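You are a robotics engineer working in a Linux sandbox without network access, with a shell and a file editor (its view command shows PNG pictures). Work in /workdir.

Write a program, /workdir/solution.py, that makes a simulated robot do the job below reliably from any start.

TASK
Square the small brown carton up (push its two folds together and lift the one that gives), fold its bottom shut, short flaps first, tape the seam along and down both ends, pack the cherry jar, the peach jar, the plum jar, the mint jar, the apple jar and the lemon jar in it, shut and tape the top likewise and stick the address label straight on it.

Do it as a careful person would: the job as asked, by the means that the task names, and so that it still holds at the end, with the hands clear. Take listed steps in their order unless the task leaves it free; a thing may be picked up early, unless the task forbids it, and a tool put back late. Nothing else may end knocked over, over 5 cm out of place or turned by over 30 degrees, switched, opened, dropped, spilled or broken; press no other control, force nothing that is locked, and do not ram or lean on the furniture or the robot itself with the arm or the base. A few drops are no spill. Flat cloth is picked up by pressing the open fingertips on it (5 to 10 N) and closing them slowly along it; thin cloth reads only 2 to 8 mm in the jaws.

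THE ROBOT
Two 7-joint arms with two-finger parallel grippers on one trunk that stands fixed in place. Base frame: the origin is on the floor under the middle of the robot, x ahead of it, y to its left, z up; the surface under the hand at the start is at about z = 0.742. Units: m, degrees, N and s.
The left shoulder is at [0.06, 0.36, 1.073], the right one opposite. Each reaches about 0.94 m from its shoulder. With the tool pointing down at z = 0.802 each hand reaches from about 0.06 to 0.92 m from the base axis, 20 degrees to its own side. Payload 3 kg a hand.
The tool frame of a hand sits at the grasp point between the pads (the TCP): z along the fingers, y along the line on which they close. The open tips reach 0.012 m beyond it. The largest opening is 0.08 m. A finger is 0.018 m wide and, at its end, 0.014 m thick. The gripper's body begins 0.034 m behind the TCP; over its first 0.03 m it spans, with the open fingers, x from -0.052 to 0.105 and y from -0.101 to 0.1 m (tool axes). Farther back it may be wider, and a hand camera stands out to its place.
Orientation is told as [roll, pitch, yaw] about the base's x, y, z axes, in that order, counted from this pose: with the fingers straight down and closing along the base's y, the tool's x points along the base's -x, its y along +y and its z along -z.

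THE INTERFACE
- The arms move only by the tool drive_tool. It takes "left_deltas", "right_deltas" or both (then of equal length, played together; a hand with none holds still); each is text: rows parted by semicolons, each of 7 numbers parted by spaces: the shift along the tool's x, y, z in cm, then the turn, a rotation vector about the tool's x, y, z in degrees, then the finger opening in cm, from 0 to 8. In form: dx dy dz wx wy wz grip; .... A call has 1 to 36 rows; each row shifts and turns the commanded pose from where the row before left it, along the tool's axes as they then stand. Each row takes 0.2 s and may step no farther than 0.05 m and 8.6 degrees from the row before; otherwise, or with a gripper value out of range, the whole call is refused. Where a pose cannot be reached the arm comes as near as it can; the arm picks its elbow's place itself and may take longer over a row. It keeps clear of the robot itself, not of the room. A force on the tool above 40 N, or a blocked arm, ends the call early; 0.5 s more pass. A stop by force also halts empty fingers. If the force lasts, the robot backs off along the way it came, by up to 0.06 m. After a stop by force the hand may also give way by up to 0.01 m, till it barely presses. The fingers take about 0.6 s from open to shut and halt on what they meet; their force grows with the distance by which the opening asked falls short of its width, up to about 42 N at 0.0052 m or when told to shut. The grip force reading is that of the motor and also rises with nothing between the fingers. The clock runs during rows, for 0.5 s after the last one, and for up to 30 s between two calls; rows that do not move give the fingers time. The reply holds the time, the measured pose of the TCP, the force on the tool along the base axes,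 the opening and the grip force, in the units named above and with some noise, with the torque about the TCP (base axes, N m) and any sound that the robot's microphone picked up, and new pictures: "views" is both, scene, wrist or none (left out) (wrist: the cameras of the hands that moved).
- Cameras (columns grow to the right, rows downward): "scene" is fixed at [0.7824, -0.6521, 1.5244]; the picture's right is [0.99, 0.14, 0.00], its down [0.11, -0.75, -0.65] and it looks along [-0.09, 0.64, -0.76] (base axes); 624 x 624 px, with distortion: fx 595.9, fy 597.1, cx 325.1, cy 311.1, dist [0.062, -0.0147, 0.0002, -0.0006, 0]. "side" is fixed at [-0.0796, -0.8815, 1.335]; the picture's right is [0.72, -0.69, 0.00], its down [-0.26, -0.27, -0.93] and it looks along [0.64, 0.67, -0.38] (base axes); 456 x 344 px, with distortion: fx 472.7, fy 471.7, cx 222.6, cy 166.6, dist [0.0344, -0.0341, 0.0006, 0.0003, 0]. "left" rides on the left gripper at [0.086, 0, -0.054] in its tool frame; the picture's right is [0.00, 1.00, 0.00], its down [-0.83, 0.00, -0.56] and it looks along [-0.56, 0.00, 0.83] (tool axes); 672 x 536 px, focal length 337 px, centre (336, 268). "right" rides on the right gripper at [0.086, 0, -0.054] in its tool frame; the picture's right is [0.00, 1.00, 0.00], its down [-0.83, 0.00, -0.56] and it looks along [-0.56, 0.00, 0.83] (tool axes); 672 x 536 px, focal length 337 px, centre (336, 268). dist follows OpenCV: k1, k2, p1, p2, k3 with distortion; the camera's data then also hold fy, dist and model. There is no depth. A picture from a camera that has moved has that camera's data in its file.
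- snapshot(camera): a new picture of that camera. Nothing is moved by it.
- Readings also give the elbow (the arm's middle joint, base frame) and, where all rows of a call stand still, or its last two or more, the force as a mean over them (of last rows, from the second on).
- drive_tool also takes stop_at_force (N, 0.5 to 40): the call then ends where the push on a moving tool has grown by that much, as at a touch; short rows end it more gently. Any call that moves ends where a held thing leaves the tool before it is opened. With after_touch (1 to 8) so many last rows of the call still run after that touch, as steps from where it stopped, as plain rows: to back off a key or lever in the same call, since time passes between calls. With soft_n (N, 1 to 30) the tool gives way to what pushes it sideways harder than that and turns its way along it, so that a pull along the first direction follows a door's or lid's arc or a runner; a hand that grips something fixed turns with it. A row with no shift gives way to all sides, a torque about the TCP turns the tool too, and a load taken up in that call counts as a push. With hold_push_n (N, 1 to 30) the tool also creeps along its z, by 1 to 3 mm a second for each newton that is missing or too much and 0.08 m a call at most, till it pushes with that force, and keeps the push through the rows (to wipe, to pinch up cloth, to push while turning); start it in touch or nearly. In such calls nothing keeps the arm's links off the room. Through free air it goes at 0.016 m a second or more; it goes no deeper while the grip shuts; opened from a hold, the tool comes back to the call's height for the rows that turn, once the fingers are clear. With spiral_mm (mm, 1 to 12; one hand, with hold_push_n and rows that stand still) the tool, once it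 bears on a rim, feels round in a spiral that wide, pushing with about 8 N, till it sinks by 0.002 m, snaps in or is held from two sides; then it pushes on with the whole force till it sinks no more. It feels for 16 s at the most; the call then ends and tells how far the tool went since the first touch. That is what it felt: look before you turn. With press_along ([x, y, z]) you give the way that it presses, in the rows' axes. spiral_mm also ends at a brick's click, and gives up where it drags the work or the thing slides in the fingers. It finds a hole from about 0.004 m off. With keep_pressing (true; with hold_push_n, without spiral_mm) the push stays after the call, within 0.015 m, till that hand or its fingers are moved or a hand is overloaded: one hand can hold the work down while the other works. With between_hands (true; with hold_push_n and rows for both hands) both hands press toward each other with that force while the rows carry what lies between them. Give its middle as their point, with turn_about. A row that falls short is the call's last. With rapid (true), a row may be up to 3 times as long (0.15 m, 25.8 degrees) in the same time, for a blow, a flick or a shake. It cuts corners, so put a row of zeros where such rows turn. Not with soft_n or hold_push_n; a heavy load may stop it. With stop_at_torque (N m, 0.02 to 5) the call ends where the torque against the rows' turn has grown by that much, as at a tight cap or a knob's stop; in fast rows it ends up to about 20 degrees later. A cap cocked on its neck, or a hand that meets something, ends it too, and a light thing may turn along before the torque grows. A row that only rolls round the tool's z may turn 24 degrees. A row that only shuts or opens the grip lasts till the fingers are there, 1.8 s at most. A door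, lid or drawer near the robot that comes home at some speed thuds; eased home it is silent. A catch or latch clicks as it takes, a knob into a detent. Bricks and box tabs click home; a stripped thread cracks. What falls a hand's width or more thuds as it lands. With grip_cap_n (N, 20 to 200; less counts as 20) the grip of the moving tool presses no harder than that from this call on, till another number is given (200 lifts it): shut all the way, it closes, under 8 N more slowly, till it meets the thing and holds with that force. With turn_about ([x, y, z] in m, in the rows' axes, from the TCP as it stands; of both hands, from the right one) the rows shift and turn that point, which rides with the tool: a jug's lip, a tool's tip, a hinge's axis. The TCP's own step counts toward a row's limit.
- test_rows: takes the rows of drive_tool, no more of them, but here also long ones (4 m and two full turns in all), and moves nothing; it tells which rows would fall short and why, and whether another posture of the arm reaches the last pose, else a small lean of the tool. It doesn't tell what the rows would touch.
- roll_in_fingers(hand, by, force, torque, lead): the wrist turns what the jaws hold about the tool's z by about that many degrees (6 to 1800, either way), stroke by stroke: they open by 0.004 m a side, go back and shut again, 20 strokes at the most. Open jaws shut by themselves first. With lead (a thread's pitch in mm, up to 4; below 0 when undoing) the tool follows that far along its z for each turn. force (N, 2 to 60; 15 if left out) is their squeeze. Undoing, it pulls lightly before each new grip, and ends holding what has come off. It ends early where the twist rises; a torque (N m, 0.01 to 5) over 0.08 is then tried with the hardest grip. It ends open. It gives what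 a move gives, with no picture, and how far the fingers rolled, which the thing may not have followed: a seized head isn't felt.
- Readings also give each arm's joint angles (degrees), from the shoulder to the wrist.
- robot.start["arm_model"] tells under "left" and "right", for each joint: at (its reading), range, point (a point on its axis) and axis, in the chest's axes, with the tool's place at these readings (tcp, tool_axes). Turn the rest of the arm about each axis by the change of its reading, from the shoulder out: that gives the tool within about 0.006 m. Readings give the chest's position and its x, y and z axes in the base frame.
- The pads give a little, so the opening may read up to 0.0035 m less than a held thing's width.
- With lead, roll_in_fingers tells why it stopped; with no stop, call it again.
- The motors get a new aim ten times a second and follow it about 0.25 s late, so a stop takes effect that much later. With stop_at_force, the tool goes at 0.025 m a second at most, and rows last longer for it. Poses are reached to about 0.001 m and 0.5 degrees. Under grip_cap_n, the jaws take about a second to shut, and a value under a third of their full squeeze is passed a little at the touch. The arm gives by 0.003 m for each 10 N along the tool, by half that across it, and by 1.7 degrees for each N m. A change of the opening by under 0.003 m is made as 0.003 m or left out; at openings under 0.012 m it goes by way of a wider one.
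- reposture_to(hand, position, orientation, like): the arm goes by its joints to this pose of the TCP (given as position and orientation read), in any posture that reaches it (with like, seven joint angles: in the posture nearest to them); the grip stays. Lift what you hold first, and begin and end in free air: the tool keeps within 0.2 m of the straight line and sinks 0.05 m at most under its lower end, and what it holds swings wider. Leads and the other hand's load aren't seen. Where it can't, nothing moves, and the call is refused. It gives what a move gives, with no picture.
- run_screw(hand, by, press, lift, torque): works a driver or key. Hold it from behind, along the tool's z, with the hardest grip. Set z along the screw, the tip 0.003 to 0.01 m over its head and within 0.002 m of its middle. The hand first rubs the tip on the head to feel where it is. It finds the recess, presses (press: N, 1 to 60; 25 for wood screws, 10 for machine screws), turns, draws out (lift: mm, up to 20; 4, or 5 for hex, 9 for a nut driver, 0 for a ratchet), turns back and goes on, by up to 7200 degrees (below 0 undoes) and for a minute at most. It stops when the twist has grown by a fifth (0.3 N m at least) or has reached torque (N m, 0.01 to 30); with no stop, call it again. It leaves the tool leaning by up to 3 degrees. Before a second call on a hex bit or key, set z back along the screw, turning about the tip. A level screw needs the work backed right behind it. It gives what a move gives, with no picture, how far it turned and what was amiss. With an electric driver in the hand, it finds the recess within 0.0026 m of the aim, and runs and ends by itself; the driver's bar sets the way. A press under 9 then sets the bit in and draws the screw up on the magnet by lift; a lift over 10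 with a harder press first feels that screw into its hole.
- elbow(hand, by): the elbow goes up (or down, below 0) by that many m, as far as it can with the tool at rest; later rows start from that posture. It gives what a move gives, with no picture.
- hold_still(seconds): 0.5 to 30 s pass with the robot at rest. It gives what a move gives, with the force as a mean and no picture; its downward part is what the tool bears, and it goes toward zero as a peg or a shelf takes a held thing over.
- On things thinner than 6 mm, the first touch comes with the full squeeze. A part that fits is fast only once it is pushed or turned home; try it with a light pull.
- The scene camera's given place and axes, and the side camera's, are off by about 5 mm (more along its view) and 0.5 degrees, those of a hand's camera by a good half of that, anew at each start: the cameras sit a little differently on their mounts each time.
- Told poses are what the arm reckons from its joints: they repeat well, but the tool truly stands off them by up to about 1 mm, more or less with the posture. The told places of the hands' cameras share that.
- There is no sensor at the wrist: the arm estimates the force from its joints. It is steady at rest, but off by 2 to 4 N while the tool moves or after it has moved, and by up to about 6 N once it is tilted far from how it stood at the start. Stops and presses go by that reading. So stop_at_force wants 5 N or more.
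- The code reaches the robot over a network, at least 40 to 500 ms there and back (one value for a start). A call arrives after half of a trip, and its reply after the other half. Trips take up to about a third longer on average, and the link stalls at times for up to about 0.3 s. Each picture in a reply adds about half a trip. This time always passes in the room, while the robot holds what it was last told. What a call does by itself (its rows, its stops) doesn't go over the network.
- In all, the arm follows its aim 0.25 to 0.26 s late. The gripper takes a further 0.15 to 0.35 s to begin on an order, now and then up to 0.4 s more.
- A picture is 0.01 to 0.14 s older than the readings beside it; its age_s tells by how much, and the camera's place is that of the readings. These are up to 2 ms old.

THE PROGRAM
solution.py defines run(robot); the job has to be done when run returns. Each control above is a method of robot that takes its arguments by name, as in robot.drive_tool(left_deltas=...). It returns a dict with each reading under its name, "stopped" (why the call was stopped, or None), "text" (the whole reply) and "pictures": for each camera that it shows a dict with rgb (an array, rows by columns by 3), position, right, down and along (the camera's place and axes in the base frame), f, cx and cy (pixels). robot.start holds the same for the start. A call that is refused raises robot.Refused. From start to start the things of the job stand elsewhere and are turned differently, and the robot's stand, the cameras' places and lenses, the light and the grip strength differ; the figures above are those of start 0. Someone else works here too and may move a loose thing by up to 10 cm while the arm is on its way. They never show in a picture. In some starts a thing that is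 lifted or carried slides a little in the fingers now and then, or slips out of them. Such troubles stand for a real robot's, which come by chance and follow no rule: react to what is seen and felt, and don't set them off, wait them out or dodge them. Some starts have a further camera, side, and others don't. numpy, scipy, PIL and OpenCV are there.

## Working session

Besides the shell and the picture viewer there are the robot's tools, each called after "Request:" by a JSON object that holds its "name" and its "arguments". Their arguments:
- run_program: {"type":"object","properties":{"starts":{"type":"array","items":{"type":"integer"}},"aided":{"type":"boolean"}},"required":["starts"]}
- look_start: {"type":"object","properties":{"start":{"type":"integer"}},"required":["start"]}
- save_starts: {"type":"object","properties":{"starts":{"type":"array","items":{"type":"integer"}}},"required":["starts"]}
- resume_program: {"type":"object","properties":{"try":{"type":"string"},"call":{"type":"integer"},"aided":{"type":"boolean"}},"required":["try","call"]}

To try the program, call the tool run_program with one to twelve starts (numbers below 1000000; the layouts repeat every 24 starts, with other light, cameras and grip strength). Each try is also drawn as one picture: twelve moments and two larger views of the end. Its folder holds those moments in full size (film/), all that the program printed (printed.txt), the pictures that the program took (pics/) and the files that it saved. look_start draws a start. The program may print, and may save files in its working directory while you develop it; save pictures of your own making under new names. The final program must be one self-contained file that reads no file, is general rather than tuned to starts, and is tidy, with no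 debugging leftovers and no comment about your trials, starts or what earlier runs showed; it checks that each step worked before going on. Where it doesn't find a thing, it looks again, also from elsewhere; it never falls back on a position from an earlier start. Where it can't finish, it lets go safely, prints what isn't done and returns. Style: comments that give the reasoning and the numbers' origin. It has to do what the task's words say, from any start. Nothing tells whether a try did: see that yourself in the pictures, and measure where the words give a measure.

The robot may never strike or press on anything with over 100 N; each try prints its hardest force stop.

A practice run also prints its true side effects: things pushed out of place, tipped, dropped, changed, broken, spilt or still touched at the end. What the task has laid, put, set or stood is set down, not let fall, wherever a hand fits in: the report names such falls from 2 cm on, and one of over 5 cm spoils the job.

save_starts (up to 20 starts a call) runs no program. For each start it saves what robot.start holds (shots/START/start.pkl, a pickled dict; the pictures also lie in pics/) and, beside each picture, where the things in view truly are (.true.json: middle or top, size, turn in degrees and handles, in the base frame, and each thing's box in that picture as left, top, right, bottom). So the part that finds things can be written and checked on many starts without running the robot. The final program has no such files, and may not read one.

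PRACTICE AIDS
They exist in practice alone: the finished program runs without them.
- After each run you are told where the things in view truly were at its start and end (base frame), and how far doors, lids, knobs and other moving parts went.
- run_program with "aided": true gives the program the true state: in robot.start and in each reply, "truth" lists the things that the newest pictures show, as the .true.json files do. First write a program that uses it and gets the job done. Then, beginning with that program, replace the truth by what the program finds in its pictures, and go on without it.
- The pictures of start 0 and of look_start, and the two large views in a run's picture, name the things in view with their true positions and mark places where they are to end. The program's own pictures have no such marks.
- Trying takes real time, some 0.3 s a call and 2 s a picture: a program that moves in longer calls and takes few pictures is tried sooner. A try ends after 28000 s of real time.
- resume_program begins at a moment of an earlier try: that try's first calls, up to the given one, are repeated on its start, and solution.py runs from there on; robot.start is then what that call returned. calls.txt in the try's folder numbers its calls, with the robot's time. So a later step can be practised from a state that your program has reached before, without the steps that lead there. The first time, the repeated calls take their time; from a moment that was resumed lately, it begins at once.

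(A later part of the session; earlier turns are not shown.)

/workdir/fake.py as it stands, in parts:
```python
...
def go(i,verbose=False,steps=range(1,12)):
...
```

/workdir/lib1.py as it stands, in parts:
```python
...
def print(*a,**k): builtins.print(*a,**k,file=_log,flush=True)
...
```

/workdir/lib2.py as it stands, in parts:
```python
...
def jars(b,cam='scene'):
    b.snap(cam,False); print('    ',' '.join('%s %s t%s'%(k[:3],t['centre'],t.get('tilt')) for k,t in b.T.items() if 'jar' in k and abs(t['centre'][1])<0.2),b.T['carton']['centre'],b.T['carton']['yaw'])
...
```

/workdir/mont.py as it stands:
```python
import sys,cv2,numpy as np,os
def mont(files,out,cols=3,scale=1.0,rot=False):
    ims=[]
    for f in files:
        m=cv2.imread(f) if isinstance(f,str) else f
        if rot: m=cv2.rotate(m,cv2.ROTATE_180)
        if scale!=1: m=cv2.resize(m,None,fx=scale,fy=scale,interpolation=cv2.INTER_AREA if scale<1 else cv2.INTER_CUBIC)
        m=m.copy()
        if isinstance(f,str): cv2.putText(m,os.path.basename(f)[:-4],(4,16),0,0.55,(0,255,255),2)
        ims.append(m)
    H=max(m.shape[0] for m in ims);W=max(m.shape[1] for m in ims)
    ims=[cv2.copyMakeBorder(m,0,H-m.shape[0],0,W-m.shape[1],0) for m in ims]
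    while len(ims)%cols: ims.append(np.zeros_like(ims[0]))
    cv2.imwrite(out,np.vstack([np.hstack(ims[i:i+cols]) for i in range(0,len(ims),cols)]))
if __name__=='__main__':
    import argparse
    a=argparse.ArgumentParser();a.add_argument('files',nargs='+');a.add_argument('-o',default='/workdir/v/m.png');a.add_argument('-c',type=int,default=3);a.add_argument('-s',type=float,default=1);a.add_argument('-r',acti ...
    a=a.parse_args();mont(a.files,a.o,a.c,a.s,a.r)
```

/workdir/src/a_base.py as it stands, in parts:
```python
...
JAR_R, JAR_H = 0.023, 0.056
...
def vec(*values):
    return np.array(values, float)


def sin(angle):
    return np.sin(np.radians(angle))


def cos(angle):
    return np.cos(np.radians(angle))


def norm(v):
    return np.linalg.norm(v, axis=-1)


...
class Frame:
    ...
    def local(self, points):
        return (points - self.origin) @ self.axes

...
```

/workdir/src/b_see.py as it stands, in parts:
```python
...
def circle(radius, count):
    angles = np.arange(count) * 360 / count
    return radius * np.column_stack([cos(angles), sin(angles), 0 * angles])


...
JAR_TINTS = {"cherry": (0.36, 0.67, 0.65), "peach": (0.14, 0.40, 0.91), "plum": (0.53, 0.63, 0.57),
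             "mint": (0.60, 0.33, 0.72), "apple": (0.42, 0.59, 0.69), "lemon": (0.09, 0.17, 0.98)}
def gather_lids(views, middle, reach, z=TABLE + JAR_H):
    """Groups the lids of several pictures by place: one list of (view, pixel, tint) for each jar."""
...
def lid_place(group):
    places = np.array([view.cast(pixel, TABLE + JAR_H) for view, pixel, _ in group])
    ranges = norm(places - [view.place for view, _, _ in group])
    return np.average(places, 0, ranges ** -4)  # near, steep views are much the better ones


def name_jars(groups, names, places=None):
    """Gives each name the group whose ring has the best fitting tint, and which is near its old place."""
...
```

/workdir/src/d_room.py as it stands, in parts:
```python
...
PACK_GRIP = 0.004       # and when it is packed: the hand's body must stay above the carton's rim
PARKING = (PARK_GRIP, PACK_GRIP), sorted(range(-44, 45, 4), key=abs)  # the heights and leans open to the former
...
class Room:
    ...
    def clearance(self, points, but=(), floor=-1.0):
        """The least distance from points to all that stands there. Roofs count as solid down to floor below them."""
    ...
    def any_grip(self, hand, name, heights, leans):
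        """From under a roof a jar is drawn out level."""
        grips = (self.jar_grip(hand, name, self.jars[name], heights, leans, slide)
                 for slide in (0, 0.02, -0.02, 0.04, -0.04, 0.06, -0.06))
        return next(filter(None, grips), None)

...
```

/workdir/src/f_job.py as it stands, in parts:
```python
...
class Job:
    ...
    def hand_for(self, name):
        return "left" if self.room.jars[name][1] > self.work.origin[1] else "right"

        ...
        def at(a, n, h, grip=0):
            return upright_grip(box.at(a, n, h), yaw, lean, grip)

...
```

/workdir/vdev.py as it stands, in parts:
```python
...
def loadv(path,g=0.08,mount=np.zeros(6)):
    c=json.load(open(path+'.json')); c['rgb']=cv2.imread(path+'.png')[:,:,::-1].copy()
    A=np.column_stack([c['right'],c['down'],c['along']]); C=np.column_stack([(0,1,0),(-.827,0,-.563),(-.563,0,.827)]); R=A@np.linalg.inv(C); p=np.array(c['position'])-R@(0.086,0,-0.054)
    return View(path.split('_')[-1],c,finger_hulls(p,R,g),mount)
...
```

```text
truly, parts that move: small brown carton left bottom flap turns from 90 (shut) to 0 (open) degrees: 0 at the start, 0 to 109.1 on the way, 89.7 at the end; small brown carton front bottom flap turns from 90 (shut) to 0 (open) degrees: 0 at the start, -147.5 to 90.3 on the way, 90 at the end; small brown carton left wall turns from 90 (shut) to 0 (open) degrees: 2 at the start, 2 to 135 on the way, 89.5 at the end; small brown carton right bottom flap turns from 90 (shut) to 0 (open) degrees: -0 at the start, -0 to 109.4 on the way, 89.7 at the end; small brown carton back bottom flap turns from 90 (shut) to 0 (open) degrees: 0 at the start, -150.6 to 90.3 on the way, 90 at the end; small brown carton left top flap turns from 90 (shut) to 0 (open) degrees: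 0 at the start, -1 to 103 on the way, 89.9 at the end; small brown carton right wall turns from 90 (shut) to 0 (open) degrees: 2 at the start, 2 to 135 on the way, 89.5 at the end; small brown carton front top flap turns from 90 (shut) to 0 (open) degrees: 0 at the start, -147.8 to 90.3 on the way, 90.2 at the end
The carton is packed, taped and labelled.

start 135: the program ran to its end; ended at 1116 s after 523 calls; force stops 1, the hardest at 40 N; side effects: none; picture: runs/089_start135/film.png
truly, at the start (base frame, m): small brown carton middle [0.716, 0.075, 0.744], turned -98.0 degrees; cherry jar middle [0.644, 0.244, 0.77], turned -100.0 degrees; small brown carton inside top [0.677, 0.081, 0.82], turned -98.0 degrees; peach jar middle [0.715, 0.25, 0.77], turned -105.0 degrees; plum jar middle [0.807, 0.246, 0.77], turned -125.0 degrees; mint jar middle [0.658, -0.206, 0.77], turned 28.0 degrees; apple jar middle [0.616, -0.326, 0.77], turned 69.0 degrees; lemon jar middle [0.793, -0.223, 0.77], turned -15.0 degrees; address label middle [0.76, -0.345, 0.817], turned -90.0 degrees; small brown carton right bottom flap middle [0.611, -0.092, 0.746], turned to -0.0 degrees (shut 90.0, open 0.0); small brown carton back bottom flap middle [0.612, -0.061, 0.753], turned to 0.0 degrees (shut 90.0, open 0.0); small brown carton left bottom flap middle [0.642, 0.116, 0.75], turned to 0.0 degrees (shut 90.0, open 0.0); small brown carton right wall middle [0.691, -0.104, 0.746], turned to 2.0 degrees (shut 90.0, open 0.0); small brown carton back wall middle [0.695, -0.074, 0.753], turned to 178.0 degrees (shut 90.0, open 0.0); small brown carton front bottom flap middle [0.633, 0.087, 0.744], turned to 0.0 degrees (shut 90.0, open 0.0);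 label feeder middle [0.786, -0.345, 0.779], turned -90.0 degrees
truly, at the end (base frame, m): small brown carton middle [0.652, -0.045, 0.789], turned -158.0 degrees; cherry jar middle [0.633, 0.003, 0.773], turned -80.0 degrees; small brown carton inside top [0.623, 0.026, 0.75], turned -158.0 degrees; peach jar middle [0.614, 0.052, 0.773], turned -124.0 degrees; plum jar middle [0.651, 0.093, 0.777], turned -57.0 degrees; lemon jar middle [0.574, 0.023, 0.777], turned -58.0 degrees; address label middle [0.64, -0.004, 0.837], turned -67.0 degrees; label feeder middle [0.786, -0.345, 0.779], turned -90.0 degrees; small brown carton back top flap middle [0.607, 0.061, 0.835], turned to 90.2 degrees (shut 90.0, open 0.0); small brown carton back wall middle [0.593, 0.096, 0.789], turned to 90.8 degrees (shut 90.0, open 0.0); red tape gun middle [0.802, 0.407, 0.771], turned 12.0 degrees; small brown carton left top flap middle [0.686, 0.051, 0.831], turned to 89.9 degrees (shut 90.0, open 0.0); small brown carton right top flap middle [0.559, 0.0, 0.831], turned to 89.9 degrees (shut 90.0, open 0.0); small brown carton front top flap middle [0.638, -0.01, 0.835], turned to 90.2 degrees (shut 90.0, open 0.0); small brown carton right wall middle [0.523, -0.015, 0.789], turned to 89.2 degrees (shut 90.0, open 0.0)
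truly, parts that move: small brown carton right bottom flap turns from 90 (shut) to 0 (open) degrees: -0 at the start, -0 to 110.4 on the way, 89.7 at the end; small brown carton back bottom flap turns from 90 (shut) to 0 (open) degrees: 0 at the start, -151.1 to 90.4 on the way, 90 at the end; small brown carton left bottom flap turns from 90 (shut) to 0 (open) degrees: 0 at the start, 0 to 108.5 on the way, 89.7 at the end; small brown carton right wall turns from 90 (shut) to 0 (open) degrees: 2 at the start, 2 to 135 on the way, 89.2 at the end; small brown carton back wall turns from 90 (shut) to 0 (open) degrees: 178 at the start, 45 to 178 on the way, 90.8 at the end; small brown carton front bottom flap turns from 90 (shut) to 0 (open) degrees: 0 at the start, -147.4 to 90.3 on the way, 90 at the end; small brown carton left wall turns from 90 (shut) to 0 (open) degrees: 2 at the start, 2 to 135 on the way, 89.2 at the end; small brown carton left top flap turns from 90 (shut) to 0 (open) degrees: 0 at the start, -1.3 to 103.2 on the way, 89.9 at the end
The carton is packed, taped and labelled.

start 136: the program ran to its end; ended at 963 s after 534 calls; force stops 0; side effects: none; picture: runs/089_start136/film.png
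truly, at the start (base frame, m): small brown carton middle [0.662, 0.195, 0.744], turned -73.0 degrees; cherry jar middle [0.611, 0.385, 0.77], turned -68.0 degrees; small brown carton inside top [0.624, 0.183, 0.82], turned -73.0 degrees; peach jar middle [0.686, 0.349, 0.77], turned -83.0 degrees; plum jar middle [0.812, 0.409, 0.77], turned -103.0 degrees; mint jar middle [0.704, -0.116, 0.77], turned -131.0 degrees; apple jar middle [0.601, -0.138, 0.77], turned 55.0 degrees; lemon jar middle [0.596, -0.259, 0.77], turned -133.0 degrees; address label middle [0.759, -0.227, 0.817], turned -88.0 degrees; small brown carton right bottom flap middle [0.639, 0.0, 0.746], turned to -0.0 degrees (shut 90.0, open 0.0); small brown carton back bottom flap middle [0.626, 0.027, 0.753], turned to 0.0 degrees (shut 90.0, open 0.0); small brown carton right wall middle [0.715, 0.023, 0.746], turned to 2.0 degrees (shut 90.0, open 0.0); small brown carton back wall middle [0.706, 0.052, 0.753], turned to 178.0 degrees (shut 90.0, open 0.0); small brown carton left bottom flap middle [0.576, 0.2, 0.75], turned to 0.0 degrees (shut 90.0, open 0.0); small brown carton left wall middle [0.653, 0.224, 0.75], turned to 2.0 degrees (shut 90.0, open 0.0); label feeder middle [0.785, -0.226, 0.779], turned -88.0 degrees
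truly, at the end (base frame, m): small brown carton middle [0.634, -0.018, 0.789], turned -159.0 degrees; small brown carton inside top [0.607, 0.054, 0.75], turned -159.0 degrees; peach jar middle [0.594, 0.077, 0.773], turned -110.0 degrees; plum jar middle [0.631, 0.116, 0.777], turned -138.0 degrees; mint jar middle [0.657, 0.057, 0.777], turned 147.0 degrees; apple jar middle [0.576, -0.012, 0.777], turned -170.0 degrees; lemon jar middle [0.553, 0.048, 0.777], turned 55.0 degrees; address label middle [0.62, 0.023, 0.837], turned -69.0 degrees; label feeder middle [0.785, -0.226, 0.779], turned -88.0 degrees; small brown carton back wall middle [0.578, 0.125, 0.789], turned to 90.6 degrees (shut 90.0, open 0.0); red tape gun middle [0.772, 0.523, 0.771], turned -2.0 degrees; small brown carton back top flap middle [0.591, 0.089, 0.835], turned to 90.2 degrees (shut 90.0, open 0.0); small brown carton front top flap middle [0.621, 0.018, 0.835], turned to 90.2 degrees (shut 90.0, open 0.0); small brown carton right top flap middle [0.542, 0.029, 0.831], turned to 89.9 degrees (shut 90.0, open 0.0); small brown carton right wall middle [0.506, 0.015, 0.789], turned to 89.4 degrees (shut 90.0, open 0.0)
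truly, parts that move: small brown carton right bottom flap turns from 90 (shut) to 0 (open) degrees: -0 at the start, -0 to 109.9 on the way, 89.7 at the end; small brown carton back bottom flap turns from 90 (shut) to 0 (open) degrees: 0 at the start, -151.4 to 90.3 on the way, 90 at the end; small brown carton right wall turns from 90 (shut) to 0 (open) degrees: 2 at the start, 2 to 135 on the way, 89.4 at the end; small brown carton back wall turns from 90 (shut) to 0 (open) degrees: 178 at the start, 45 to 178 on the way, 90.6 at the end; small brown carton left bottom flap turns from 90 (shut) to 0 (open) degrees: 0 at the start, 0 to 109.7 on the way, 89.7 at the end; small brown carton left wall turns from 90 (shut) to 0 (open) degrees: 2 at the start, 2 to 135 on the way, 89.4 at the end; small brown carton left top flap turns from 90 (shut) to 0 (open) degrees: 0 at the start, -0.9 to 102.4 on the way, 89.9 at the end; small brown carton front top flap turns from 90 (shut) to 0 (open) degrees: 0 at the start, -148.3 to 90.3 on the way, 90.2 at the end
The carton is packed, taped and labelled.

start 137: the program ran to its end; ended at 1027 s after 491 calls; force stops 0; side effects: none; picture: runs/089_start137/film.png
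truly, at the start (base frame, m): small brown carton middle [0.719, 0.103, 0.744], turned -98.0 degrees; cherry jar middle [0.639, 0.272, 0.77], turned -168.0 degrees; small brown carton inside top [0.679, 0.108, 0.82], turned -98.0 degrees; peach jar middle [0.741, 0.273, 0.77], turned -76.0 degrees; plum jar middle [0.837, 0.29, 0.77], turned -90.0 degrees; mint jar middle [0.673, -0.331, 0.77], turned 56.0 degrees; apple jar middle [0.716, -0.208, 0.77], turned -52.0 degrees; lemon jar middle [0.797, -0.214, 0.77], turned -20.0 degrees; address label middle [0.836, -0.332, 0.817], turned -91.0 degrees; small brown carton left bottom flap middle [0.643, 0.143, 0.75], turned to 0.0 degrees (shut 90.0, open 0.0); small brown carton left wall middle [0.723, 0.133, 0.75], turned to 2.0 degrees (shut 90.0, open 0.0); small brown carton front bottom flap middle [0.636, 0.114, 0.744], turned to 0.0 degrees (shut 90.0, open 0.0); small brown carton left top flap middle [0.802, 0.122, 0.75], turned to 0.0 degrees (shut 90.0, open 0.0); small brown carton right bottom flap middle [0.615, -0.065, 0.746], turned to -0.0 degrees (shut 90.0, open 0.0); small brown carton back bottom flap middle [0.616, -0.035, 0.753], turned to 0.0 degrees (shut 90.0, open 0.0); small brown carton front top flap middle [0.802, 0.091, 0.744], turned to 0.0 degrees (shut 90.0, open 0.0)
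truly, at the end (base frame, m): small brown carton middle [0.64, -0.045, 0.789], turned -160.0 degrees; cherry jar middle [0.625, 0.003, 0.773], turned -159.0 degrees; small brown carton inside top [0.614, 0.027, 0.75], turned -160.0 degrees; peach jar middle [0.607, 0.053, 0.773], turned -99.0 degrees; plum jar middle [0.647, 0.092, 0.777], turned -29.0 degrees; mint jar middle [0.665, 0.03, 0.777], turned 73.0 degrees; apple jar middle [0.588, -0.035, 0.777], turned 102.0 degrees; lemon jar middle [0.568, 0.027, 0.777], turned -169.0 degrees; address label middle [0.625, -0.004, 0.837], turned -70.0 degrees; small brown carton back top flap middle [0.6, 0.063, 0.835], turned to 90.2 degrees (shut 90.0, open 0.0); small brown carton back wall middle [0.587, 0.099, 0.789], turned to 90.6 degrees (shut 90.0, open 0.0); small brown carton left top flap middle [0.678, 0.05, 0.831], turned to 89.9 degrees (shut 90.0, open 0.0); small brown carton right top flap middle [0.549, 0.004, 0.831], turned to 89.9 degrees (shut 90.0, open 0.0); small brown carton front top flap middle [0.627, -0.009, 0.835], turned to 90.2 degrees (shut 90.0, open 0.0); red tape gun middle [0.818, 0.424, 0.771], turned 11.0 degrees; small brown carton right wall middle [0.513, -0.009, 0.789], turned to 89.4 degrees (shut 90.0, open 0.0)
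truly, parts that move: small brown carton left bottom flap turns from 90 (shut) to 0 (open) degrees: 0 at the start, 0 to 109.1 on the way, 89.7 at the end; small brown carton left wall turns from 90 (shut) to 0 (open) degrees: 2 at the start, 2 to 135 on the way, 89.4 at the end; small brown carton front bottom flap turns from 90 (shut) to 0 (open) degrees: 0 at the start, -148.5 to 90.3 on the way, 90 at the end; small brown carton left top flap turns from 90 (shut) to 0 (open) degrees: 0 at the start, -1.2 to 102.9 on the way, 89.9 at the end; small brown carton right bottom flap turns from 90 (shut) to 0 (open) degrees: -0 at the start, -0 to 108.8 on the way, 89.7 at the end; small brown carton back bottom flap turns from 90 (shut) to 0 (open) degrees: 0 at the start, -150.1 to 90.3 on the way, 90 at the end; small brown carton front top flap turns from 90 (shut) to 0 (open) degrees: 0 at the start, -148.3 to 90.3 on the way, 90.2 at the end; small brown carton right wall turns from 90 (shut) to 0 (open) degrees: 2 at the start, 2 to 135 on the way, 89.4 at the end
The carton is packed, taped and labelled.

start 138: the program ran to its end; ended at 1120 s after 507 calls; force stops 0; side effects: none; picture: runs/089_start138/film.png
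truly, at the start (base frame, m): small brown carton middle [0.71, 0.195, 0.744], turned -90.0 degrees; cherry jar middle [0.604, 0.365, 0.77], turned 150.0 degrees; small brown carton inside top [0.67, 0.195, 0.82], turned -90.0 degrees; peach jar middle [0.727, 0.365, 0.77], turned -98.0 degrees; plum jar middle [0.809, 0.365, 0.77], turned -91.0 degrees; mint jar middle [0.887, -0.178, 0.77], turned 158.0 degrees; apple jar middle [0.645, -0.244, 0.77], turned 108.0 degrees; lemon jar middle [0.569, -0.163, 0.77], turned 123.0 degrees; address label middle [0.76, -0.245, 0.817], turned -90.0 degrees; small brown carton left bottom flap middle [0.63, 0.225, 0.75], turned to 0.0 degrees (shut 90.0, open 0.0); label feeder middle [0.786, -0.245, 0.779], turned -90.0 degrees; small brown carton right bottom flap middle [0.63, 0.015, 0.746], turned to -0.0 degrees (shut 90.0, open 0.0); small brown carton front bottom flap middle [0.626, 0.195, 0.744], turned to 0.0 degrees (shut 90.0, open 0.0); small brown carton back bottom flap middle [0.626, 0.045, 0.753], turned to 0.0 degrees (shut 90.0, open 0.0); small brown carton left wall middle [0.71, 0.225, 0.75], turned to 2.0 degrees (shut 90.0, open 0.0); small brown carton right wall middle [0.71, 0.014, 0.746], turned to 2.0 degrees (shut 90.0, open 0.0)
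truly, at the end (base frame, m): small brown carton middle [0.637, -0.036, 0.789], turned -159.0 degrees; cherry jar middle [0.619, 0.012, 0.773], turned 53.0 degrees; peach jar middle [0.6, 0.062, 0.773], turned -134.0 degrees; plum jar middle [0.637, 0.101, 0.777], turned -71.0 degrees; mint jar middle [0.661, 0.042, 0.777], turned 47.0 degrees; apple jar middle [0.582, -0.026, 0.777], turned -58.0 degrees; lemon jar middle [0.558, 0.034, 0.777], turned -57.0 degrees; address label middle [0.622, 0.004, 0.837], turned -69.0 degrees; label feeder middle [0.786, -0.245, 0.779], turned -90.0 degrees; red tape gun middle [0.761, 0.496, 0.771], turned 10.0 degrees; small brown carton back wall middle [0.583, 0.107, 0.789], turned to 89.8 degrees (shut 90.0, open 0.0); small brown carton back top flap middle [0.596, 0.072, 0.835], turned to 90.2 degrees (shut 90.0, open 0.0); small brown carton front top flap middle [0.623, -0.001, 0.835], turned to 90.2 degrees (shut 90.0, open 0.0); small brown carton right top flap middle [0.546, 0.011, 0.831], turned to 89.9 degrees (shut 90.0, open 0.0); small brown carton right wall middle [0.51, -0.002, 0.789], turned to 90.2 degrees (shut 90.0, open 0.0)
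truly, parts that move: small brown carton left bottom flap turns from 90 (shut) to 0 (open) degrees: 0 at the start, 0 to 110.7 on the way, 89.7 at the end; small brown carton right bottom flap turns from 90 (shut) to 0 (open) degrees: -0 at the start, -0 to 108.7 on the way, 89.7 at the end; small brown carton front bottom flap turns from 90 (shut) to 0 (open) degrees: 0 at the start, -147.8 to 90.3 on the way, 90 at the end; small brown carton back bottom flap turns from 90 (shut) to 0 (open) degrees: 0 at the start, -150.3 to 90.3 on the way, 90 at the end; small brown carton left wall turns from 90 (shut) to 0 (open) degrees: 2 at the start, 2 to 135 on the way, 90.2 at the end; small brown carton right wall turns from 90 (shut) to 0 (open) degrees: 2 at the start, 2 to 135 on the way, 90.2 at the end; small brown carton left top flap turns from 90 (shut) to 0 (open) degrees: 0 at the start, -1.1 to 102.9 on the way, 89.9 at the end; small brown carton right top flap turns from 90 (shut) to 0 (open) degrees: -0 at the start, -0 to 103.8 on the way, 89.9 at the end
The carton is packed, taped and labelled.

start 139: the program ran to its end; ended at 918 s after 504 calls; force stops 0; side effects: none; picture: runs/089_start139/film.png
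truly, at the start (base frame, m): small brown carton middle [0.659, 0.08, 0.744], turned -93.0 degrees; cherry jar middle [0.656, 0.253, 0.77], turned 75.0 degrees; small brown carton inside top [0.62, 0.082, 0.82], turned -93.0 degrees; peach jar middle [0.755, 0.27, 0.77], turned -137.0 degrees; plum jar middle [0.895, 0.249, 0.77], turned 172.0 degrees; mint jar middle [0.591, -0.202, 0.77], turned -74.0 degrees; apple jar middle [0.689, -0.201, 0.77], turned 47.0 degrees; lemon jar middle [0.779, -0.286, 0.77], turned -161.0 degrees; address label middle [0.892, -0.333, 0.817], turned -64.0 degrees; small brown carton left bottom flap middle [0.581, 0.114, 0.75], turned to 0.0 degrees (shut 90.0, open 0.0); small brown carton front bottom flap middle [0.576, 0.085, 0.744], turned to 0.0 degrees (shut 90.0, open 0.0); small brown carton left wall middle [0.661, 0.11, 0.75], turned to 2.0 degrees (shut 90.0, open 0.0); small brown carton left top flap middle [0.741, 0.105, 0.75], turned to 0.0 degrees (shut 90.0, open 0.0); small brown carton front top flap middle [0.743, 0.075, 0.744], turned to 0.0 degrees (shut 90.0, open 0.0); small brown carton right bottom flap middle [0.569, -0.095, 0.746], turned to -0.0 degrees (shut 90.0, open 0.0); small brown carton back bottom flap middle [0.567, -0.065, 0.753], turned to 0.0 degrees (shut 90.0, open 0.0)
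truly, at the end (base frame, m): small brown carton middle [0.636, -0.046, 0.789], turned -160.0 degrees; cherry jar middle [0.621, 0.003, 0.773], turned 93.0 degrees; small brown carton inside top [0.61, 0.026, 0.75], turned -160.0 degrees; peach jar middle [0.601, 0.054, 0.773], turned -122.0 degrees; plum jar middle [0.641, 0.091, 0.777], turned -138.0 degrees; mint jar middle [0.663, 0.03, 0.777], turned -101.0 degrees; apple jar middle [0.585, -0.035, 0.777], turned -167.0 degrees; lemon jar middle [0.562, 0.026, 0.777], turned 33.0 degrees; address label middle [0.619, -0.004, 0.837], turned -69.0 degrees; small brown carton back top flap middle [0.596, 0.062, 0.835], turned to 90.2 degrees (shut 90.0, open 0.0); small brown carton back wall middle [0.583, 0.098, 0.789], turned to 90.6 degrees (shut 90.0, open 0.0); small brown carton left top flap middle [0.674, 0.049, 0.831], turned to 89.9 degrees (shut 90.0, open 0.0); red tape gun middle [0.802, 0.428, 0.771], turned -11.0 degrees; small brown carton front top flap middle [0.623, -0.01, 0.835], turned to 90.2 degrees (shut 90.0, open 0.0); small brown carton right top flap middle [0.545, 0.003, 0.831], turned to 89.9 degrees (shut 90.0, open 0.0); small brown carton right wall middle [0.509, -0.01, 0.789], turned to 89.4 degrees (shut 90.0, open 0.0)
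truly, parts that move: small brown carton left bottom flap turns from 90 (shut) to 0 (open) degrees: 0 at the start, 0 to 108.9 on the way, 89.7 at the end; small brown carton front bottom flap turns from 90 (shut) to 0 (open) degrees: 0 at the start, -147.5 to 90.3 on the way, 90 at the end; small brown carton left wall turns from 90 (shut) to 0 (open) degrees: 2 at the start, 2 to 135 on the way, 89.4 at the end; small brown carton left top flap turns from 90 (shut) to 0 (open) degrees: 0 at the start, -1.3 to 103.9 on the way, 89.9 at the end; small brown carton front top flap turns from 90 (shut) to 0 (open) degrees: 0 at the start, -148.6 to 90.3 on the way, 90.2 at the end; small brown carton right bottom flap turns from 90 (shut) to 0 (open) degrees: -0 at the start, -0 to 110.2 on the way, 89.7 at the end; small brown carton back bottom flap turns from 90 (shut) to 0 (open) degrees: 0 at the start, -150 to 90.3 on the way, 90 at the end; small brown carton right wall turns from 90 (shut) to 0 (open) degrees: 2 at the start, 2 to 135 on the way, 89.4 at the end
The carton is packed, taped and labelled.

start 140: the program ran to its end; ended at 1115 s after 486 calls; force stops 0; side effects: none; picture: runs/089_start140/film.png
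truly, at the start (base frame, m): small brown carton middle [0.719, 0.081, 0.744], turned -97.0 degrees; cherry jar middle [0.628, 0.261, 0.77], turned 161.0 degrees; small brown carton inside top [0.679, 0.086, 0.82], turned -97.0 degrees; peach jar middle [0.729, 0.295, 0.77], turned -90.0 degrees; plum jar middle [0.823, 0.292, 0.77], turned -84.0 degrees; mint jar middle [0.674, -0.364, 0.77], turned 160.0 degrees; apple jar middle [0.633, -0.207, 0.77], turned 70.0 degrees; lemon jar middle [0.755, -0.215, 0.77], turned -62.0 degrees; address label middle [0.757, -0.335, 0.817], turned -90.0 degrees; small brown carton left bottom flap middle [0.643, 0.121, 0.75], turned to 0.0 degrees (shut 90.0, open 0.0); small brown carton front bottom flap middle [0.636, 0.091, 0.744], turned to 0.0 degrees (shut 90.0, open 0.0); small brown carton right bottom flap middle [0.618, -0.088, 0.746], turned to -0.0 degrees (shut 90.0, open 0.0); small brown carton back bottom flap middle [0.618, -0.058, 0.753], turned to 0.0 degrees (shut 90.0, open 0.0); small brown carton left wall middle [0.722, 0.111, 0.75], turned to 2.0 degrees (shut 90.0, open 0.0); small brown carton right wall middle [0.697, -0.098, 0.746], turned to 2.0 degrees (shut 90.0, open 0.0); small brown carton back wall middle [0.701, -0.068, 0.753], turned to 178.0 degrees (shut 90.0, open 0.0)
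truly, at the end (base frame, m): small brown carton middle [0.629, -0.048, 0.789], turned -160.0 degrees; cherry jar middle [0.613, -0.002, 0.773], turned 178.0 degrees; small brown carton inside top [0.603, 0.024, 0.75], turned -160.0 degrees; peach jar middle [0.595, 0.048, 0.773], turned -154.0 degrees; plum jar middle [0.633, 0.087, 0.777], turned -59.0 degrees; mint jar middle [0.656, 0.026, 0.777], turned -179.0 degrees; lemon jar middle [0.552, 0.021, 0.777], turned 88.0 degrees; address label middle [0.614, -0.007, 0.837], turned -70.0 degrees; small brown carton back top flap middle [0.59, 0.061, 0.835], turned to 90.2 degrees (shut 90.0, open 0.0); small brown carton back wall middle [0.577, 0.097, 0.789], turned to 90.1 degrees (shut 90.0, open 0.0); label feeder middle [0.783, -0.335, 0.779], turned -90.0 degrees; red tape gun middle [0.77, 0.443, 0.771], turned -2.0 degrees; small brown carton left top flap middle [0.667, 0.048, 0.831], turned to 89.9 degrees (shut 90.0, open 0.0); small brown carton front top flap middle [0.616, -0.012, 0.835], turned to 90.2 degrees (shut 90.0, open 0.0); small brown carton right top flap middle [0.538, 0.001, 0.831], turned to 89.9 degrees (shut 90.0, open 0.0); small brown carton right wall middle [0.502, -0.011, 0.789], turned to 89.9 degrees (shut 90.0, open 0.0)
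truly, parts that move: small brown carton left bottom flap turns from 90 (shut) to 0 (open) degrees: 0 at the start, 0 to 109.5 on the way, 89.7 at the end; small brown carton front bottom flap turns from 90 (shut) to 0 (open) degrees: 0 at the start, -147.8 to 90.3 on the way, 90 at the end; small brown carton right bottom flap turns from 90 (shut) to 0 (open) degrees: -0 at the start, -0 to 109.6 on the way, 89.7 at the end; small brown carton back bottom flap turns from 90 (shut) to 0 (open) degrees: 0 at the start, -150.3 to 90.3 on the way, 90 at the end; small brown carton left wall turns from 90 (shut) to 0 (open) degrees: 2 at the start, 2 to 135 on the way, 89.9 at the end; small brown carton right wall turns from 90 (shut) to 0 (open) degrees: 2 at the start, 2 to 135 on the way, 89.9 at the end; small brown carton back wall turns from 90 (shut) to 0 (open) degrees: 178 at the start, 45 to 178 on the way, 90.1 at the end; small brown carton left top flap turns from 90 (shut) to 0 (open) degrees: 0 at the start, -1 to 102.2 on the way, 89.9 at the end
The carton is packed, taped and labelled.

start 141: the program ran to its end; ended at 980 s after 532 calls; force stops 0; side effects: none; picture: runs/089_start141/film.png
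truly, at the start (base frame, m): small brown carton middle [0.71, 0.195, 0.744], turned -90.0 degrees; cherry jar middle [0.625, 0.345, 0.77], turned -127.0 degrees; small brown carton inside top [0.67, 0.195, 0.82], turned -90.0 degrees; peach jar middle [0.727, 0.365, 0.77], turned -98.0 degrees; plum jar middle [0.809, 0.365, 0.77], turned -91.0 degrees; mint jar middle [0.622, -0.149, 0.77], turned 130.0 degrees; apple jar middle [0.613, -0.232, 0.77], turned 102.0 degrees; lemon jar middle [0.731, -0.11, 0.77], turned 94.0 degrees; address label middle [0.76, -0.245, 0.817], turned -90.0 degrees; small brown carton right bottom flap middle [0.63, 0.015, 0.746], turned to -0.0 degrees (shut 90.0, open 0.0); small brown carton back bottom flap middle [0.626, 0.045, 0.753], turned to 0.0 degrees (shut 90.0, open 0.0); small brown carton right wall middle [0.71, 0.015, 0.746], turned to 2.0 degrees (shut 90.0, open 0.0); label feeder middle [0.786, -0.245, 0.779], turned -90.0 degrees; small brown carton back wall middle [0.71, 0.045, 0.753], turned to 178.0 degrees (shut 90.0, open 0.0); small brown carton left bottom flap middle [0.63, 0.225, 0.75], turned to 0.0 degrees (shut 90.0, open 0.0); small brown carton front bottom flap middle [0.626, 0.195, 0.744], turned to 0.0 degrees (shut 90.0, open 0.0)
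truly, at the end (base frame, m): small brown carton middle [0.632, -0.037, 0.789], turned -159.0 degrees; cherry jar middle [0.614, 0.01, 0.773], turned 139.0 degrees; small brown carton inside top [0.604, 0.035, 0.75], turned -159.0 degrees; peach jar middle [0.596, 0.06, 0.773], turned 162.0 degrees; plum jar middle [0.634, 0.1, 0.777], turned -73.0 degrees; mint jar middle [0.655, 0.039, 0.777], turned 56.0 degrees; lemon jar middle [0.556, 0.031, 0.777], turned -19.0 degrees; address label middle [0.615, 0.003, 0.837], turned -69.0 degrees; label feeder middle [0.786, -0.245, 0.779], turned -90.0 degrees; red tape gun middle [0.763, 0.497, 0.771], turned 9.0 degrees; small brown carton back wall middle [0.576, 0.106, 0.789], turned to 90.8 degrees (shut 90.0, open 0.0); small brown carton back top flap middle [0.589, 0.071, 0.835], turned to 90.2 degrees (shut 90.0, open 0.0); small brown carton front top flap middle [0.618, -0.001, 0.835], turned to 90.2 degrees (shut 90.0, open 0.0); small brown carton right top flap middle [0.539, 0.011, 0.831], turned to 89.9 degrees (shut 90.0, open 0.0); small brown carton right wall middle [0.504, -0.003, 0.789], turned to 89.2 degrees (shut 90.0, open 0.0); small brown carton left top flap middle [0.668, 0.059, 0.831], turned to 89.9 degrees (shut 90.0, open 0.0)
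truly, parts that move: small brown carton right bottom flap turns from 90 (shut) to 0 (open) degrees: -0 at the start, -0 to 109.2 on the way, 89.7 at the end; small brown carton back bottom flap turns from 90 (shut) to 0 (open) degrees: 0 at the start, -150.3 to 90.3 on the way, 90 at the end; small brown carton right wall turns from 90 (shut) to 0 (open) degrees: 2 at the start, 2 to 135 on the way, 89.2 at the end; small brown carton back wall turns from 90 (shut) to 0 (open) degrees: 178 at the start, 45 to 178 on the way, 90.8 at the end; small brown carton left bottom flap turns from 90 (shut) to 0 (open) degrees: 0 at the start, 0 to 109.2 on the way, 89.7 at the end; small brown carton front bottom flap turns from 90 (shut) to 0 (open) degrees: 0 at the start, -146.8 to 90.3 on the way, 90 at the end; small brown carton left wall turns from 90 (shut) to 0 (open) degrees: 2 at the start, 2 to 135 on the way, 89.2 at the end; small brown carton left top flap turns from 90 (shut) to 0 (open) degrees: 0 at the start, -1 to 103.8 on the way, 89.9 at the end
The carton is packed, taped and labelled.

start 142: the program ran to its end; ended at 932 s after 499 calls; force stops 0; side effects: none; picture: runs/089_start142/film.png
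truly, at the start (base frame, m): small brown carton middle [0.717, 0.096, 0.744], turned -91.0 degrees; cherry jar middle [0.606, 0.252, 0.77], turned -53.0 degrees; small brown carton inside top [0.677, 0.097, 0.82], turned -91.0 degrees; peach jar middle [0.68, 0.242, 0.77], turned -95.0 degrees; plum jar middle [0.764, 0.249, 0.77], turned 76.0 degrees; mint jar middle [0.665, -0.329, 0.77], turned -163.0 degrees; apple jar middle [0.703, -0.209, 0.77], turned -83.0 degrees; lemon jar middle [0.633, -0.226, 0.77], turned -171.0 degrees; address label middle [0.841, -0.287, 0.817], turned -96.0 degrees; small brown carton left bottom flap middle [0.638, 0.128, 0.75], turned to 0.0 degrees (shut 90.0, open 0.0); small brown carton front bottom flap middle [0.633, 0.098, 0.744], turned to 0.0 degrees (shut 90.0, open 0.0); small brown carton left wall middle [0.718, 0.126, 0.75], turned to 2.0 degrees (shut 90.0, open 0.0); small brown carton right bottom flap middle [0.634, -0.082, 0.746], turned to -0.0 degrees (shut 90.0, open 0.0); small brown carton back bottom flap middle [0.63, -0.052, 0.753], turned to 0.0 degrees (shut 90.0, open 0.0); label feeder middle [0.867, -0.289, 0.779], turned -96.0 degrees; small brown carton right wall middle [0.714, -0.084, 0.746], turned to 2.0 degrees (shut 90.0, open 0.0)
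truly, at the end (base frame, m): small brown carton middle [0.643, -0.048, 0.789], turned -160.0 degrees; cherry jar middle [0.626, 0.0, 0.773], turned -37.0 degrees; small brown carton inside top [0.617, 0.024, 0.75], turned -160.0 degrees; peach jar middle [0.566, 0.023, 0.777], turned 144.0 degrees; plum jar middle [0.649, 0.09, 0.777], turned 99.0 degrees; mint jar middle [0.668, 0.027, 0.777], turned -147.0 degrees; apple jar middle [0.587, -0.038, 0.777], turned 98.0 degrees; lemon jar middle [0.609, 0.05, 0.773], turned 93.0 degrees; address label middle [0.63, -0.007, 0.837], turned -70.0 degrees; small brown carton back top flap middle [0.605, 0.061, 0.835], turned to 90.2 degrees (shut 90.0, open 0.0); small brown carton back wall middle [0.592, 0.097, 0.789], turned to 89.7 degrees (shut 90.0, open 0.0); red tape gun middle [0.764, 0.409, 0.771], turned -14.0 degrees; small brown carton left top flap middle [0.682, 0.048, 0.831], turned to 89.9 degrees (shut 90.0, open 0.0); small brown carton right top flap middle [0.553, 0.001, 0.831], turned to 89.9 degrees (shut 90.0, open 0.0); small brown carton front top flap middle [0.63, -0.012, 0.835], turned to 90.2 degrees (shut 90.0, open 0.0); small brown carton right wall middle [0.517, -0.011, 0.789], turned to 90.3 degrees (shut 90.0, open 0.0)
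truly, parts that move: small brown carton left bottom flap turns from 90 (shut) to 0 (open) degrees: 0 at the start, 0 to 110.2 on the way, 89.7 at the end; small brown carton front bottom flap turns from 90 (shut) to 0 (open) degrees: 0 at the start, -149.1 to 90.3 on the way, 90 at the end; small brown carton left wall turns from 90 (shut) to 0 (open) degrees: 2 at the start, 2 to 135 on the way, 90.3 at the end; small brown carton right bottom flap turns from 90 (shut) to 0 (open) degrees: -0 at the start, -0 to 108.4 on the way, 89.7 at the end; small brown carton back bottom flap turns from 90 (shut) to 0 (open) degrees: 0 at the start, -149.3 to 90.3 on the way, 90 at the end; small brown carton right wall turns from 90 (shut) to 0 (open) degrees: 2 at the start, 2 to 135 on the way, 90.3 at the end; small brown carton left top flap turns from 90 (shut) to 0 (open) degrees: 0 at the start, -1.2 to 104.3 on the way, 89.9 at the end; small brown carton front top flap turns from 90 (shut) to 0 (open) degrees: 0 at the start, -148.4 to 90.3 on the way, 90.2 at the end
The carton is packed, taped and labelled.

start 143: the program ran to its end; ended at 930 s after 489 calls; force stops 0; side effects: none; picture: runs/089_start143/film.png
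truly, at the start (base frame, m): small brown carton middle [0.71, 0.095, 0.744], turned -90.0 degrees; cherry jar middle [0.607, 0.237, 0.77], turned -176.0 degrees; small brown carton inside top [0.67, 0.095, 0.82], turned -90.0 degrees; peach jar middle [0.727, 0.265, 0.77], turned -98.0 degrees; plum jar middle [0.809, 0.265, 0.77], turned -91.0 degrees; mint jar middle [0.635, -0.288, 0.77], turned -60.0 degrees; apple jar middle [0.727, -0.23, 0.77], turned -77.0 degrees; lemon jar middle [0.809, -0.23, 0.77], turned -100.0 degrees; address label middle [0.76, -0.345, 0.817], turned -90.0 degrees; small brown carton left bottom flap middle [0.63, 0.125, 0.75], turned to 0.0 degrees (shut 90.0, open 0.0); red tape gun middle [0.759, 0.399, 0.771], turned 10.0 degrees; small brown carton left wall middle [0.71, 0.125, 0.75], turned to 2.0 degrees (shut 90.0, open 0.0); small brown carton front bottom flap middle [0.626, 0.095, 0.744], turned to 0.0 degrees (shut 90.0, open 0.0); small brown carton right bottom flap middle [0.63, -0.085, 0.746], turned to -0.0 degrees (shut 90.0, open 0.0); small brown carton right wall middle [0.71, -0.086, 0.746], turned to 2.0 degrees (shut 90.0, open 0.0); small brown carton back bottom flap middle [0.626, -0.055, 0.753], turned to 0.0 degrees (shut 90.0, open 0.0)
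truly, at the end (base frame, m): small brown carton middle [0.648, -0.041, 0.789], turned -160.0 degrees; cherry jar middle [0.627, 0.005, 0.773], turned -163.0 degrees; small brown carton inside top [0.622, 0.031, 0.75], turned -160.0 degrees; peach jar middle [0.609, 0.056, 0.773], turned -112.0 degrees; plum jar middle [0.65, 0.095, 0.777], turned -14.0 degrees; mint jar middle [0.671, 0.034, 0.777], turned -40.0 degrees; apple jar middle [0.588, -0.034, 0.777], turned 121.0 degrees; lemon jar middle [0.567, 0.029, 0.777], turned 45.0 degrees; address label middle [0.633, 0.0, 0.837], turned -69.0 degrees; small brown carton back top flap middle [0.607, 0.067, 0.835], turned to 90.2 degrees (shut 90.0, open 0.0); small brown carton back wall middle [0.594, 0.102, 0.789], turned to 90.7 degrees (shut 90.0, open 0.0); label feeder middle [0.786, -0.345, 0.779], turned -90.0 degrees; red tape gun middle [0.776, 0.401, 0.771], turned 8.0 degrees; small brown carton left top flap middle [0.686, 0.054, 0.831], turned to 89.9 degrees (shut 90.0, open 0.0); small brown carton right top flap middle [0.556, 0.007, 0.831], turned to 89.9 degrees (shut 90.0, open 0.0); small brown carton front top flap middle [0.635, -0.005, 0.835], turned to 90.2 degrees (shut 90.0, open 0.0)
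truly, parts that move: small brown carton left bottom flap turns from 90 (shut) to 0 (open) degrees: 0 at the start, 0 to 109.5 on the way, 89.7 at the end; small brown carton left wall turns from 90 (shut) to 0 (open) degrees: 2 at the start, 2 to 135 on the way, 89.3 at the end; small brown carton front bottom flap turns from 90 (shut) to 0 (open) degrees: 0 at the start, -147.3 to 90.3 on the way, 90 at the end; small brown carton right bottom flap turns from 90 (shut) to 0 (open) degrees: -0 at the start, -0 to 110.1 on the way, 89.7 at the end; small brown carton right wall turns from 90 (shut) to 0 (open) degrees: 2 at the start, 2 to 135 on the way, 89.3 at the end; small brown carton back bottom flap turns from 90 (shut) to 0 (open) degrees: 0 at the start, -150.2 to 90.3 on the way, 90 at the end; small brown carton left top flap turns from 90 (shut) to 0 (open) degrees: 0 at the start, -1.2 to 103.8 on the way, 89.9 at the end; small brown carton back wall turns from 90 (shut) to 0 (open) degrees: 178 at the start, 45 to 178 on the way, 90.7 at the end
The carton is packed, taped and labelled.
```

```bash
cd /workdir
ls runs/089_start142/pics | head -12; tail -12 runs/089_start133/calls.txt | cut -c1-160; ls runs/089_start133/pics | tail -4; sed -n 212,223p src/b_see.py
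```

```text
000_left.json
000_left.png
000_right.json
000_right.png
000_scene.json
000_scene.png
000_side.json
000_side.png
004_left.json
004_left.png
005_right.json
005_right.png
239 463.0 s drive_tool
240 463.1 s snapshot
241 464.2 s drive_tool
242 465.1 s drive_tool
243 466.1 s drive_tool
244 466.3 s snapshot
245 467.2 s drive_tool
246 468.2 s drive_tool
247 474.3 s drive_tool
248 476.5 s drive_tool
249 477.8 s drive_tool
250 478.6 s drive_tool
283_left.json
283_left.png
288_left.json
288_left.png
def name_jars(groups, names, places=None):
    """Gives each name the group whose ring has the best fitting tint, and which is near its old place."""
    if not groups or not names:
        return {}
    tints = np.array([sum(tint for _, _, tint in group) for group in groups])
    cost = norm((tints / norm(tints)[:, None])[None] - np.array([JAR_TINTS[name] for name in names])[:, None])
    cost += [0.5 / len(group) for group in groups]  # a lid that one picture alone shows may be none
    if places:
        cost += [[norm(lid_place(group) - places[name]) > 0.13 for group in groups] for name in names]
    return {names[row]: groups[column] for row, column in zip(*linear_sum_assignment(cost))}
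```

View /workdir/runs/089_start133/film.png

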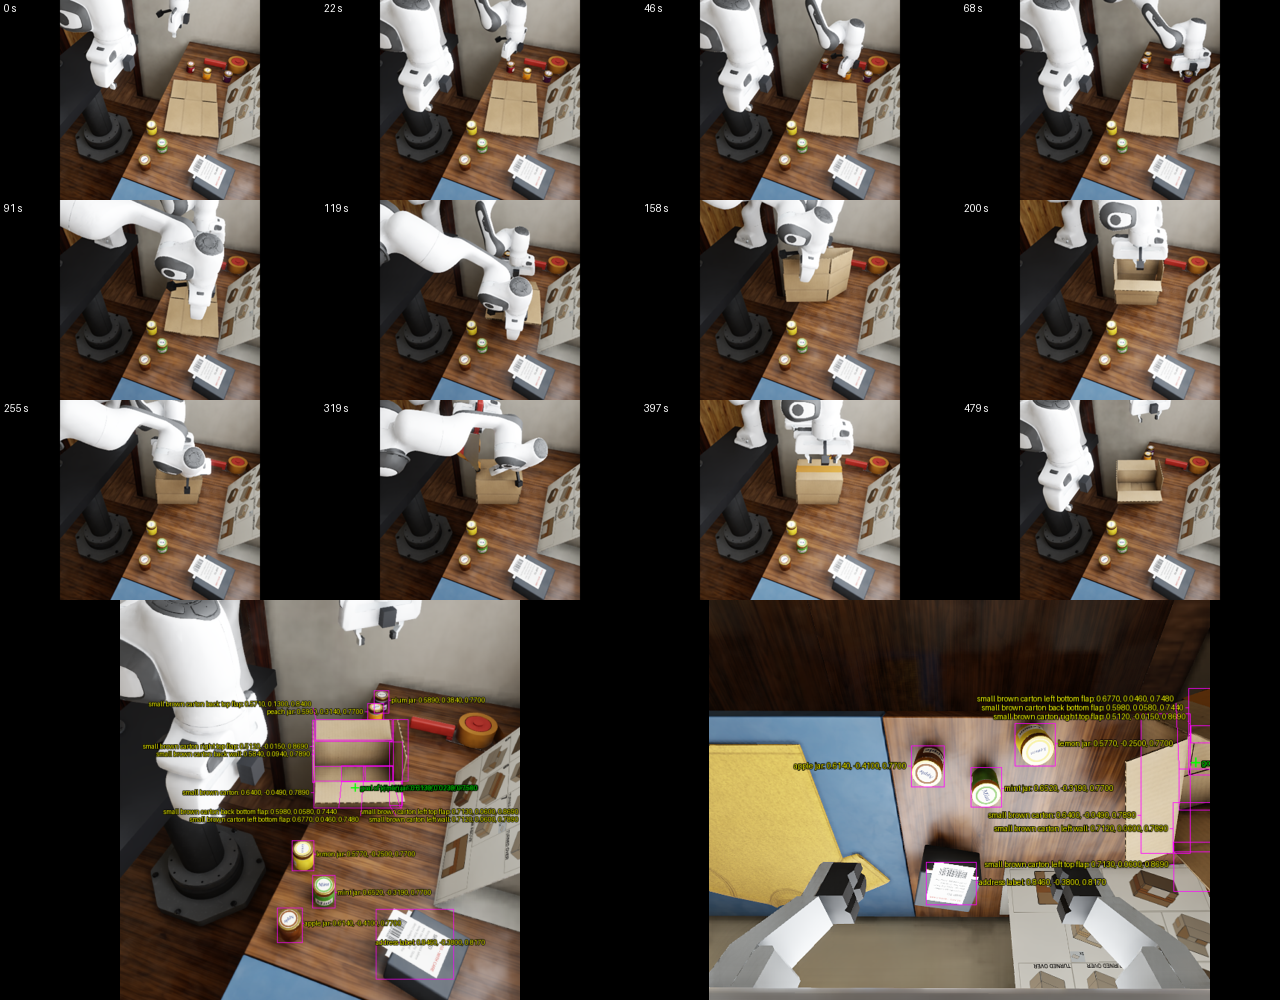

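```bash
cd /workdir && cat > v/nm.py <<'E'
from vdev import *
import re
def surv(run):
    fs=[f[:-4] for f in sorted(glob.glob(f'runs/{run}/pics/*t.png'))][:8]
    return [loadv(f) for f in fs]
for run,mid in(('089_start142',0.02),('089_start143',0.02)):
    V=surv(run); G=gather_lids(V,(0.76,mid),(0.25,0.55)); N=name_jars(G,list(JAR_TINTS))
    for g in G:
        t=sum(x[2] for x in g); nm=[n for n,gg in N.items() if gg is g]
        print(run,nm,lid_place(g)[:2],len(g),(t/len(g)).round(2),(t/norm(t)).round(2))
E
python3 - < v/nm.py
```

```text
089_start142 ['cherry'] [0.6031 0.2508] 3 [0.1  0.33 0.31] [0.23 0.71 0.67]
089_start142 ['plum'] [0.7606 0.2476] 4 [0.14 0.23 0.15] [0.46 0.74 0.49]
089_start142 ['apple'] [ 0.7031 -0.2132] 4 [0.24 0.36 0.44] [0.38 0.58 0.72]
089_start142 ['mint'] [ 0.6655 -0.3332] 4 [0.29 0.13 0.37] [0.6  0.26 0.76]
089_start142 ['peach'] [ 0.6334 -0.2306] 4 [0.01 0.02 0.24] [0.05 0.07 1.  ]
089_start142 ['lemon'] [0.6774 0.2416] 3 [0.01 0.01 0.19] [0.05 0.04 1.  ]
089_start142 [] [0.8876 0.3279] 1 [-0.3  -0.06  0.33] [-0.66 -0.13  0.74]
089_start143 ['plum'] [0.8097 0.2701] 4 [0.28 0.35 0.36] [0.49 0.61 0.63]
089_start143 ['peach'] [0.7271 0.2699] 4 [0.02 0.08 0.32] [0.07 0.24 0.97]
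089_start143 ['cherry'] [0.607  0.2414] 3 [0.1  0.35 0.38] [0.18 0.67 0.72]
089_start143 ['apple'] [ 0.725  -0.2297] 4 [0.47 0.64 0.74] [0.43 0.59 0.68]
089_start143 ['lemon'] [ 0.8065 -0.2298] 4 [0.05 0.1  0.42] [0.12 0.22 0.97]
089_start143 ['mint'] [ 0.6336 -0.2872] 4 [0.48 0.27 0.63] [0.58 0.32 0.75]
```

```bash
cd /workdir && cat > mv.py <<'E'
import sys,io,contextlib,fake,numpy as np,pickle,os
from fake import *
from multiprocessing import Pool
def state(i):
    with contextlib.redirect_stdout(io.StringIO()):
        job=go(i,False,range(1,8))
    job.room.carton=job.box
    return job
def one(i):
    rng=np.random.default_rng(i); out=[]; job=state(i); room=job.room
    for name in list(JAR_TINTS):
        old=room.jars[name]
        for k in range(12):
            t=rng.uniform(0,360); at=old+rng.uniform(.05,.1)*vec(cos(t),sin(t),0)
            if at[0]<room.front+0.025 or room.clearance(at+circle(JAR_R,12)-JAR_H*Z,[name],-0.012)<0.003: continue
            room.jars[name]=at; hand=job.hand_for(name)
            g=room.any_grip(hand,name,[PACK_GRIP],[0]) or room.any_grip(hand,name,*PARKING)
            g2=g or room.any_grip(hand,name,[-0.018],(-44,44,-52,52,-60))
            out.append((i,name,hand,job.box.local(at)[:2].round(3),room.label.local(at)[:2].round(3),bool(g),bool(g2)))
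        del room.jars[name]
    return out
if __name__=='__main__':
    R=sum(Pool(2).map(one,range(24)),[])
    print(len(R),np.mean([r[5] for r in R]),np.mean([r[6] for r in R]))
    for n in JAR_TINTS: print(n,np.mean([r[5] for r in R if r[1]==n]).round(2),end='; ')
    bad=[r for r in R if not r[5]]; under=[r for r in bad if abs(r[3][1])<0.18 and abs(r[3][0])<0.14]
    print('\nbad',len(bad),'by carton',len(under),'fixed',sum(r[6] for r in under))
    print('under:',[(int(r[3][0]*1000),int(r[3][1]*1000),int(r[6])) for r in under][:40])
    print('other:',[(r[0],r[1][:2],r[3].tolist(),r[4].tolist(),int(r[6])) for r in bad if not any(r is u for u in under)][:20])
E
time python3 mv.py
```

```text
842 0.9703087885985748 0.9703087885985748
cherry 0.91; peach 0.98; plum 1.0; mint 0.95; apple 0.98; lemon 0.98; 
bad 25 by carton 24 fixed 0
under: [(-81, -143, 0), (-71, -142, 0), (75, -133, 0), (112, -108, 0), (50, -160, 0), (37, 141, 0), (45, 128, 0), (119, -139, 0), (44, 123, 0), (41, 147, 0), (115, -138, 0), (88, 131, 0), (57, 154, 0), (60, 147, 0), (59, 142, 0), (73, -134, 0), (119, -109, 0), (53, -130, 0), (14, 145, 0), (35, 111, 0), (53, 157, 0), (116, -112, 0), (131, -109, 0), (-78, -149, 0)]
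other: [(12, 'mi', [0.155, -0.136], [0.055, 0.208], 0)]
real	5m33.252s
user	9m57.277s
sys	0m0.104s
```

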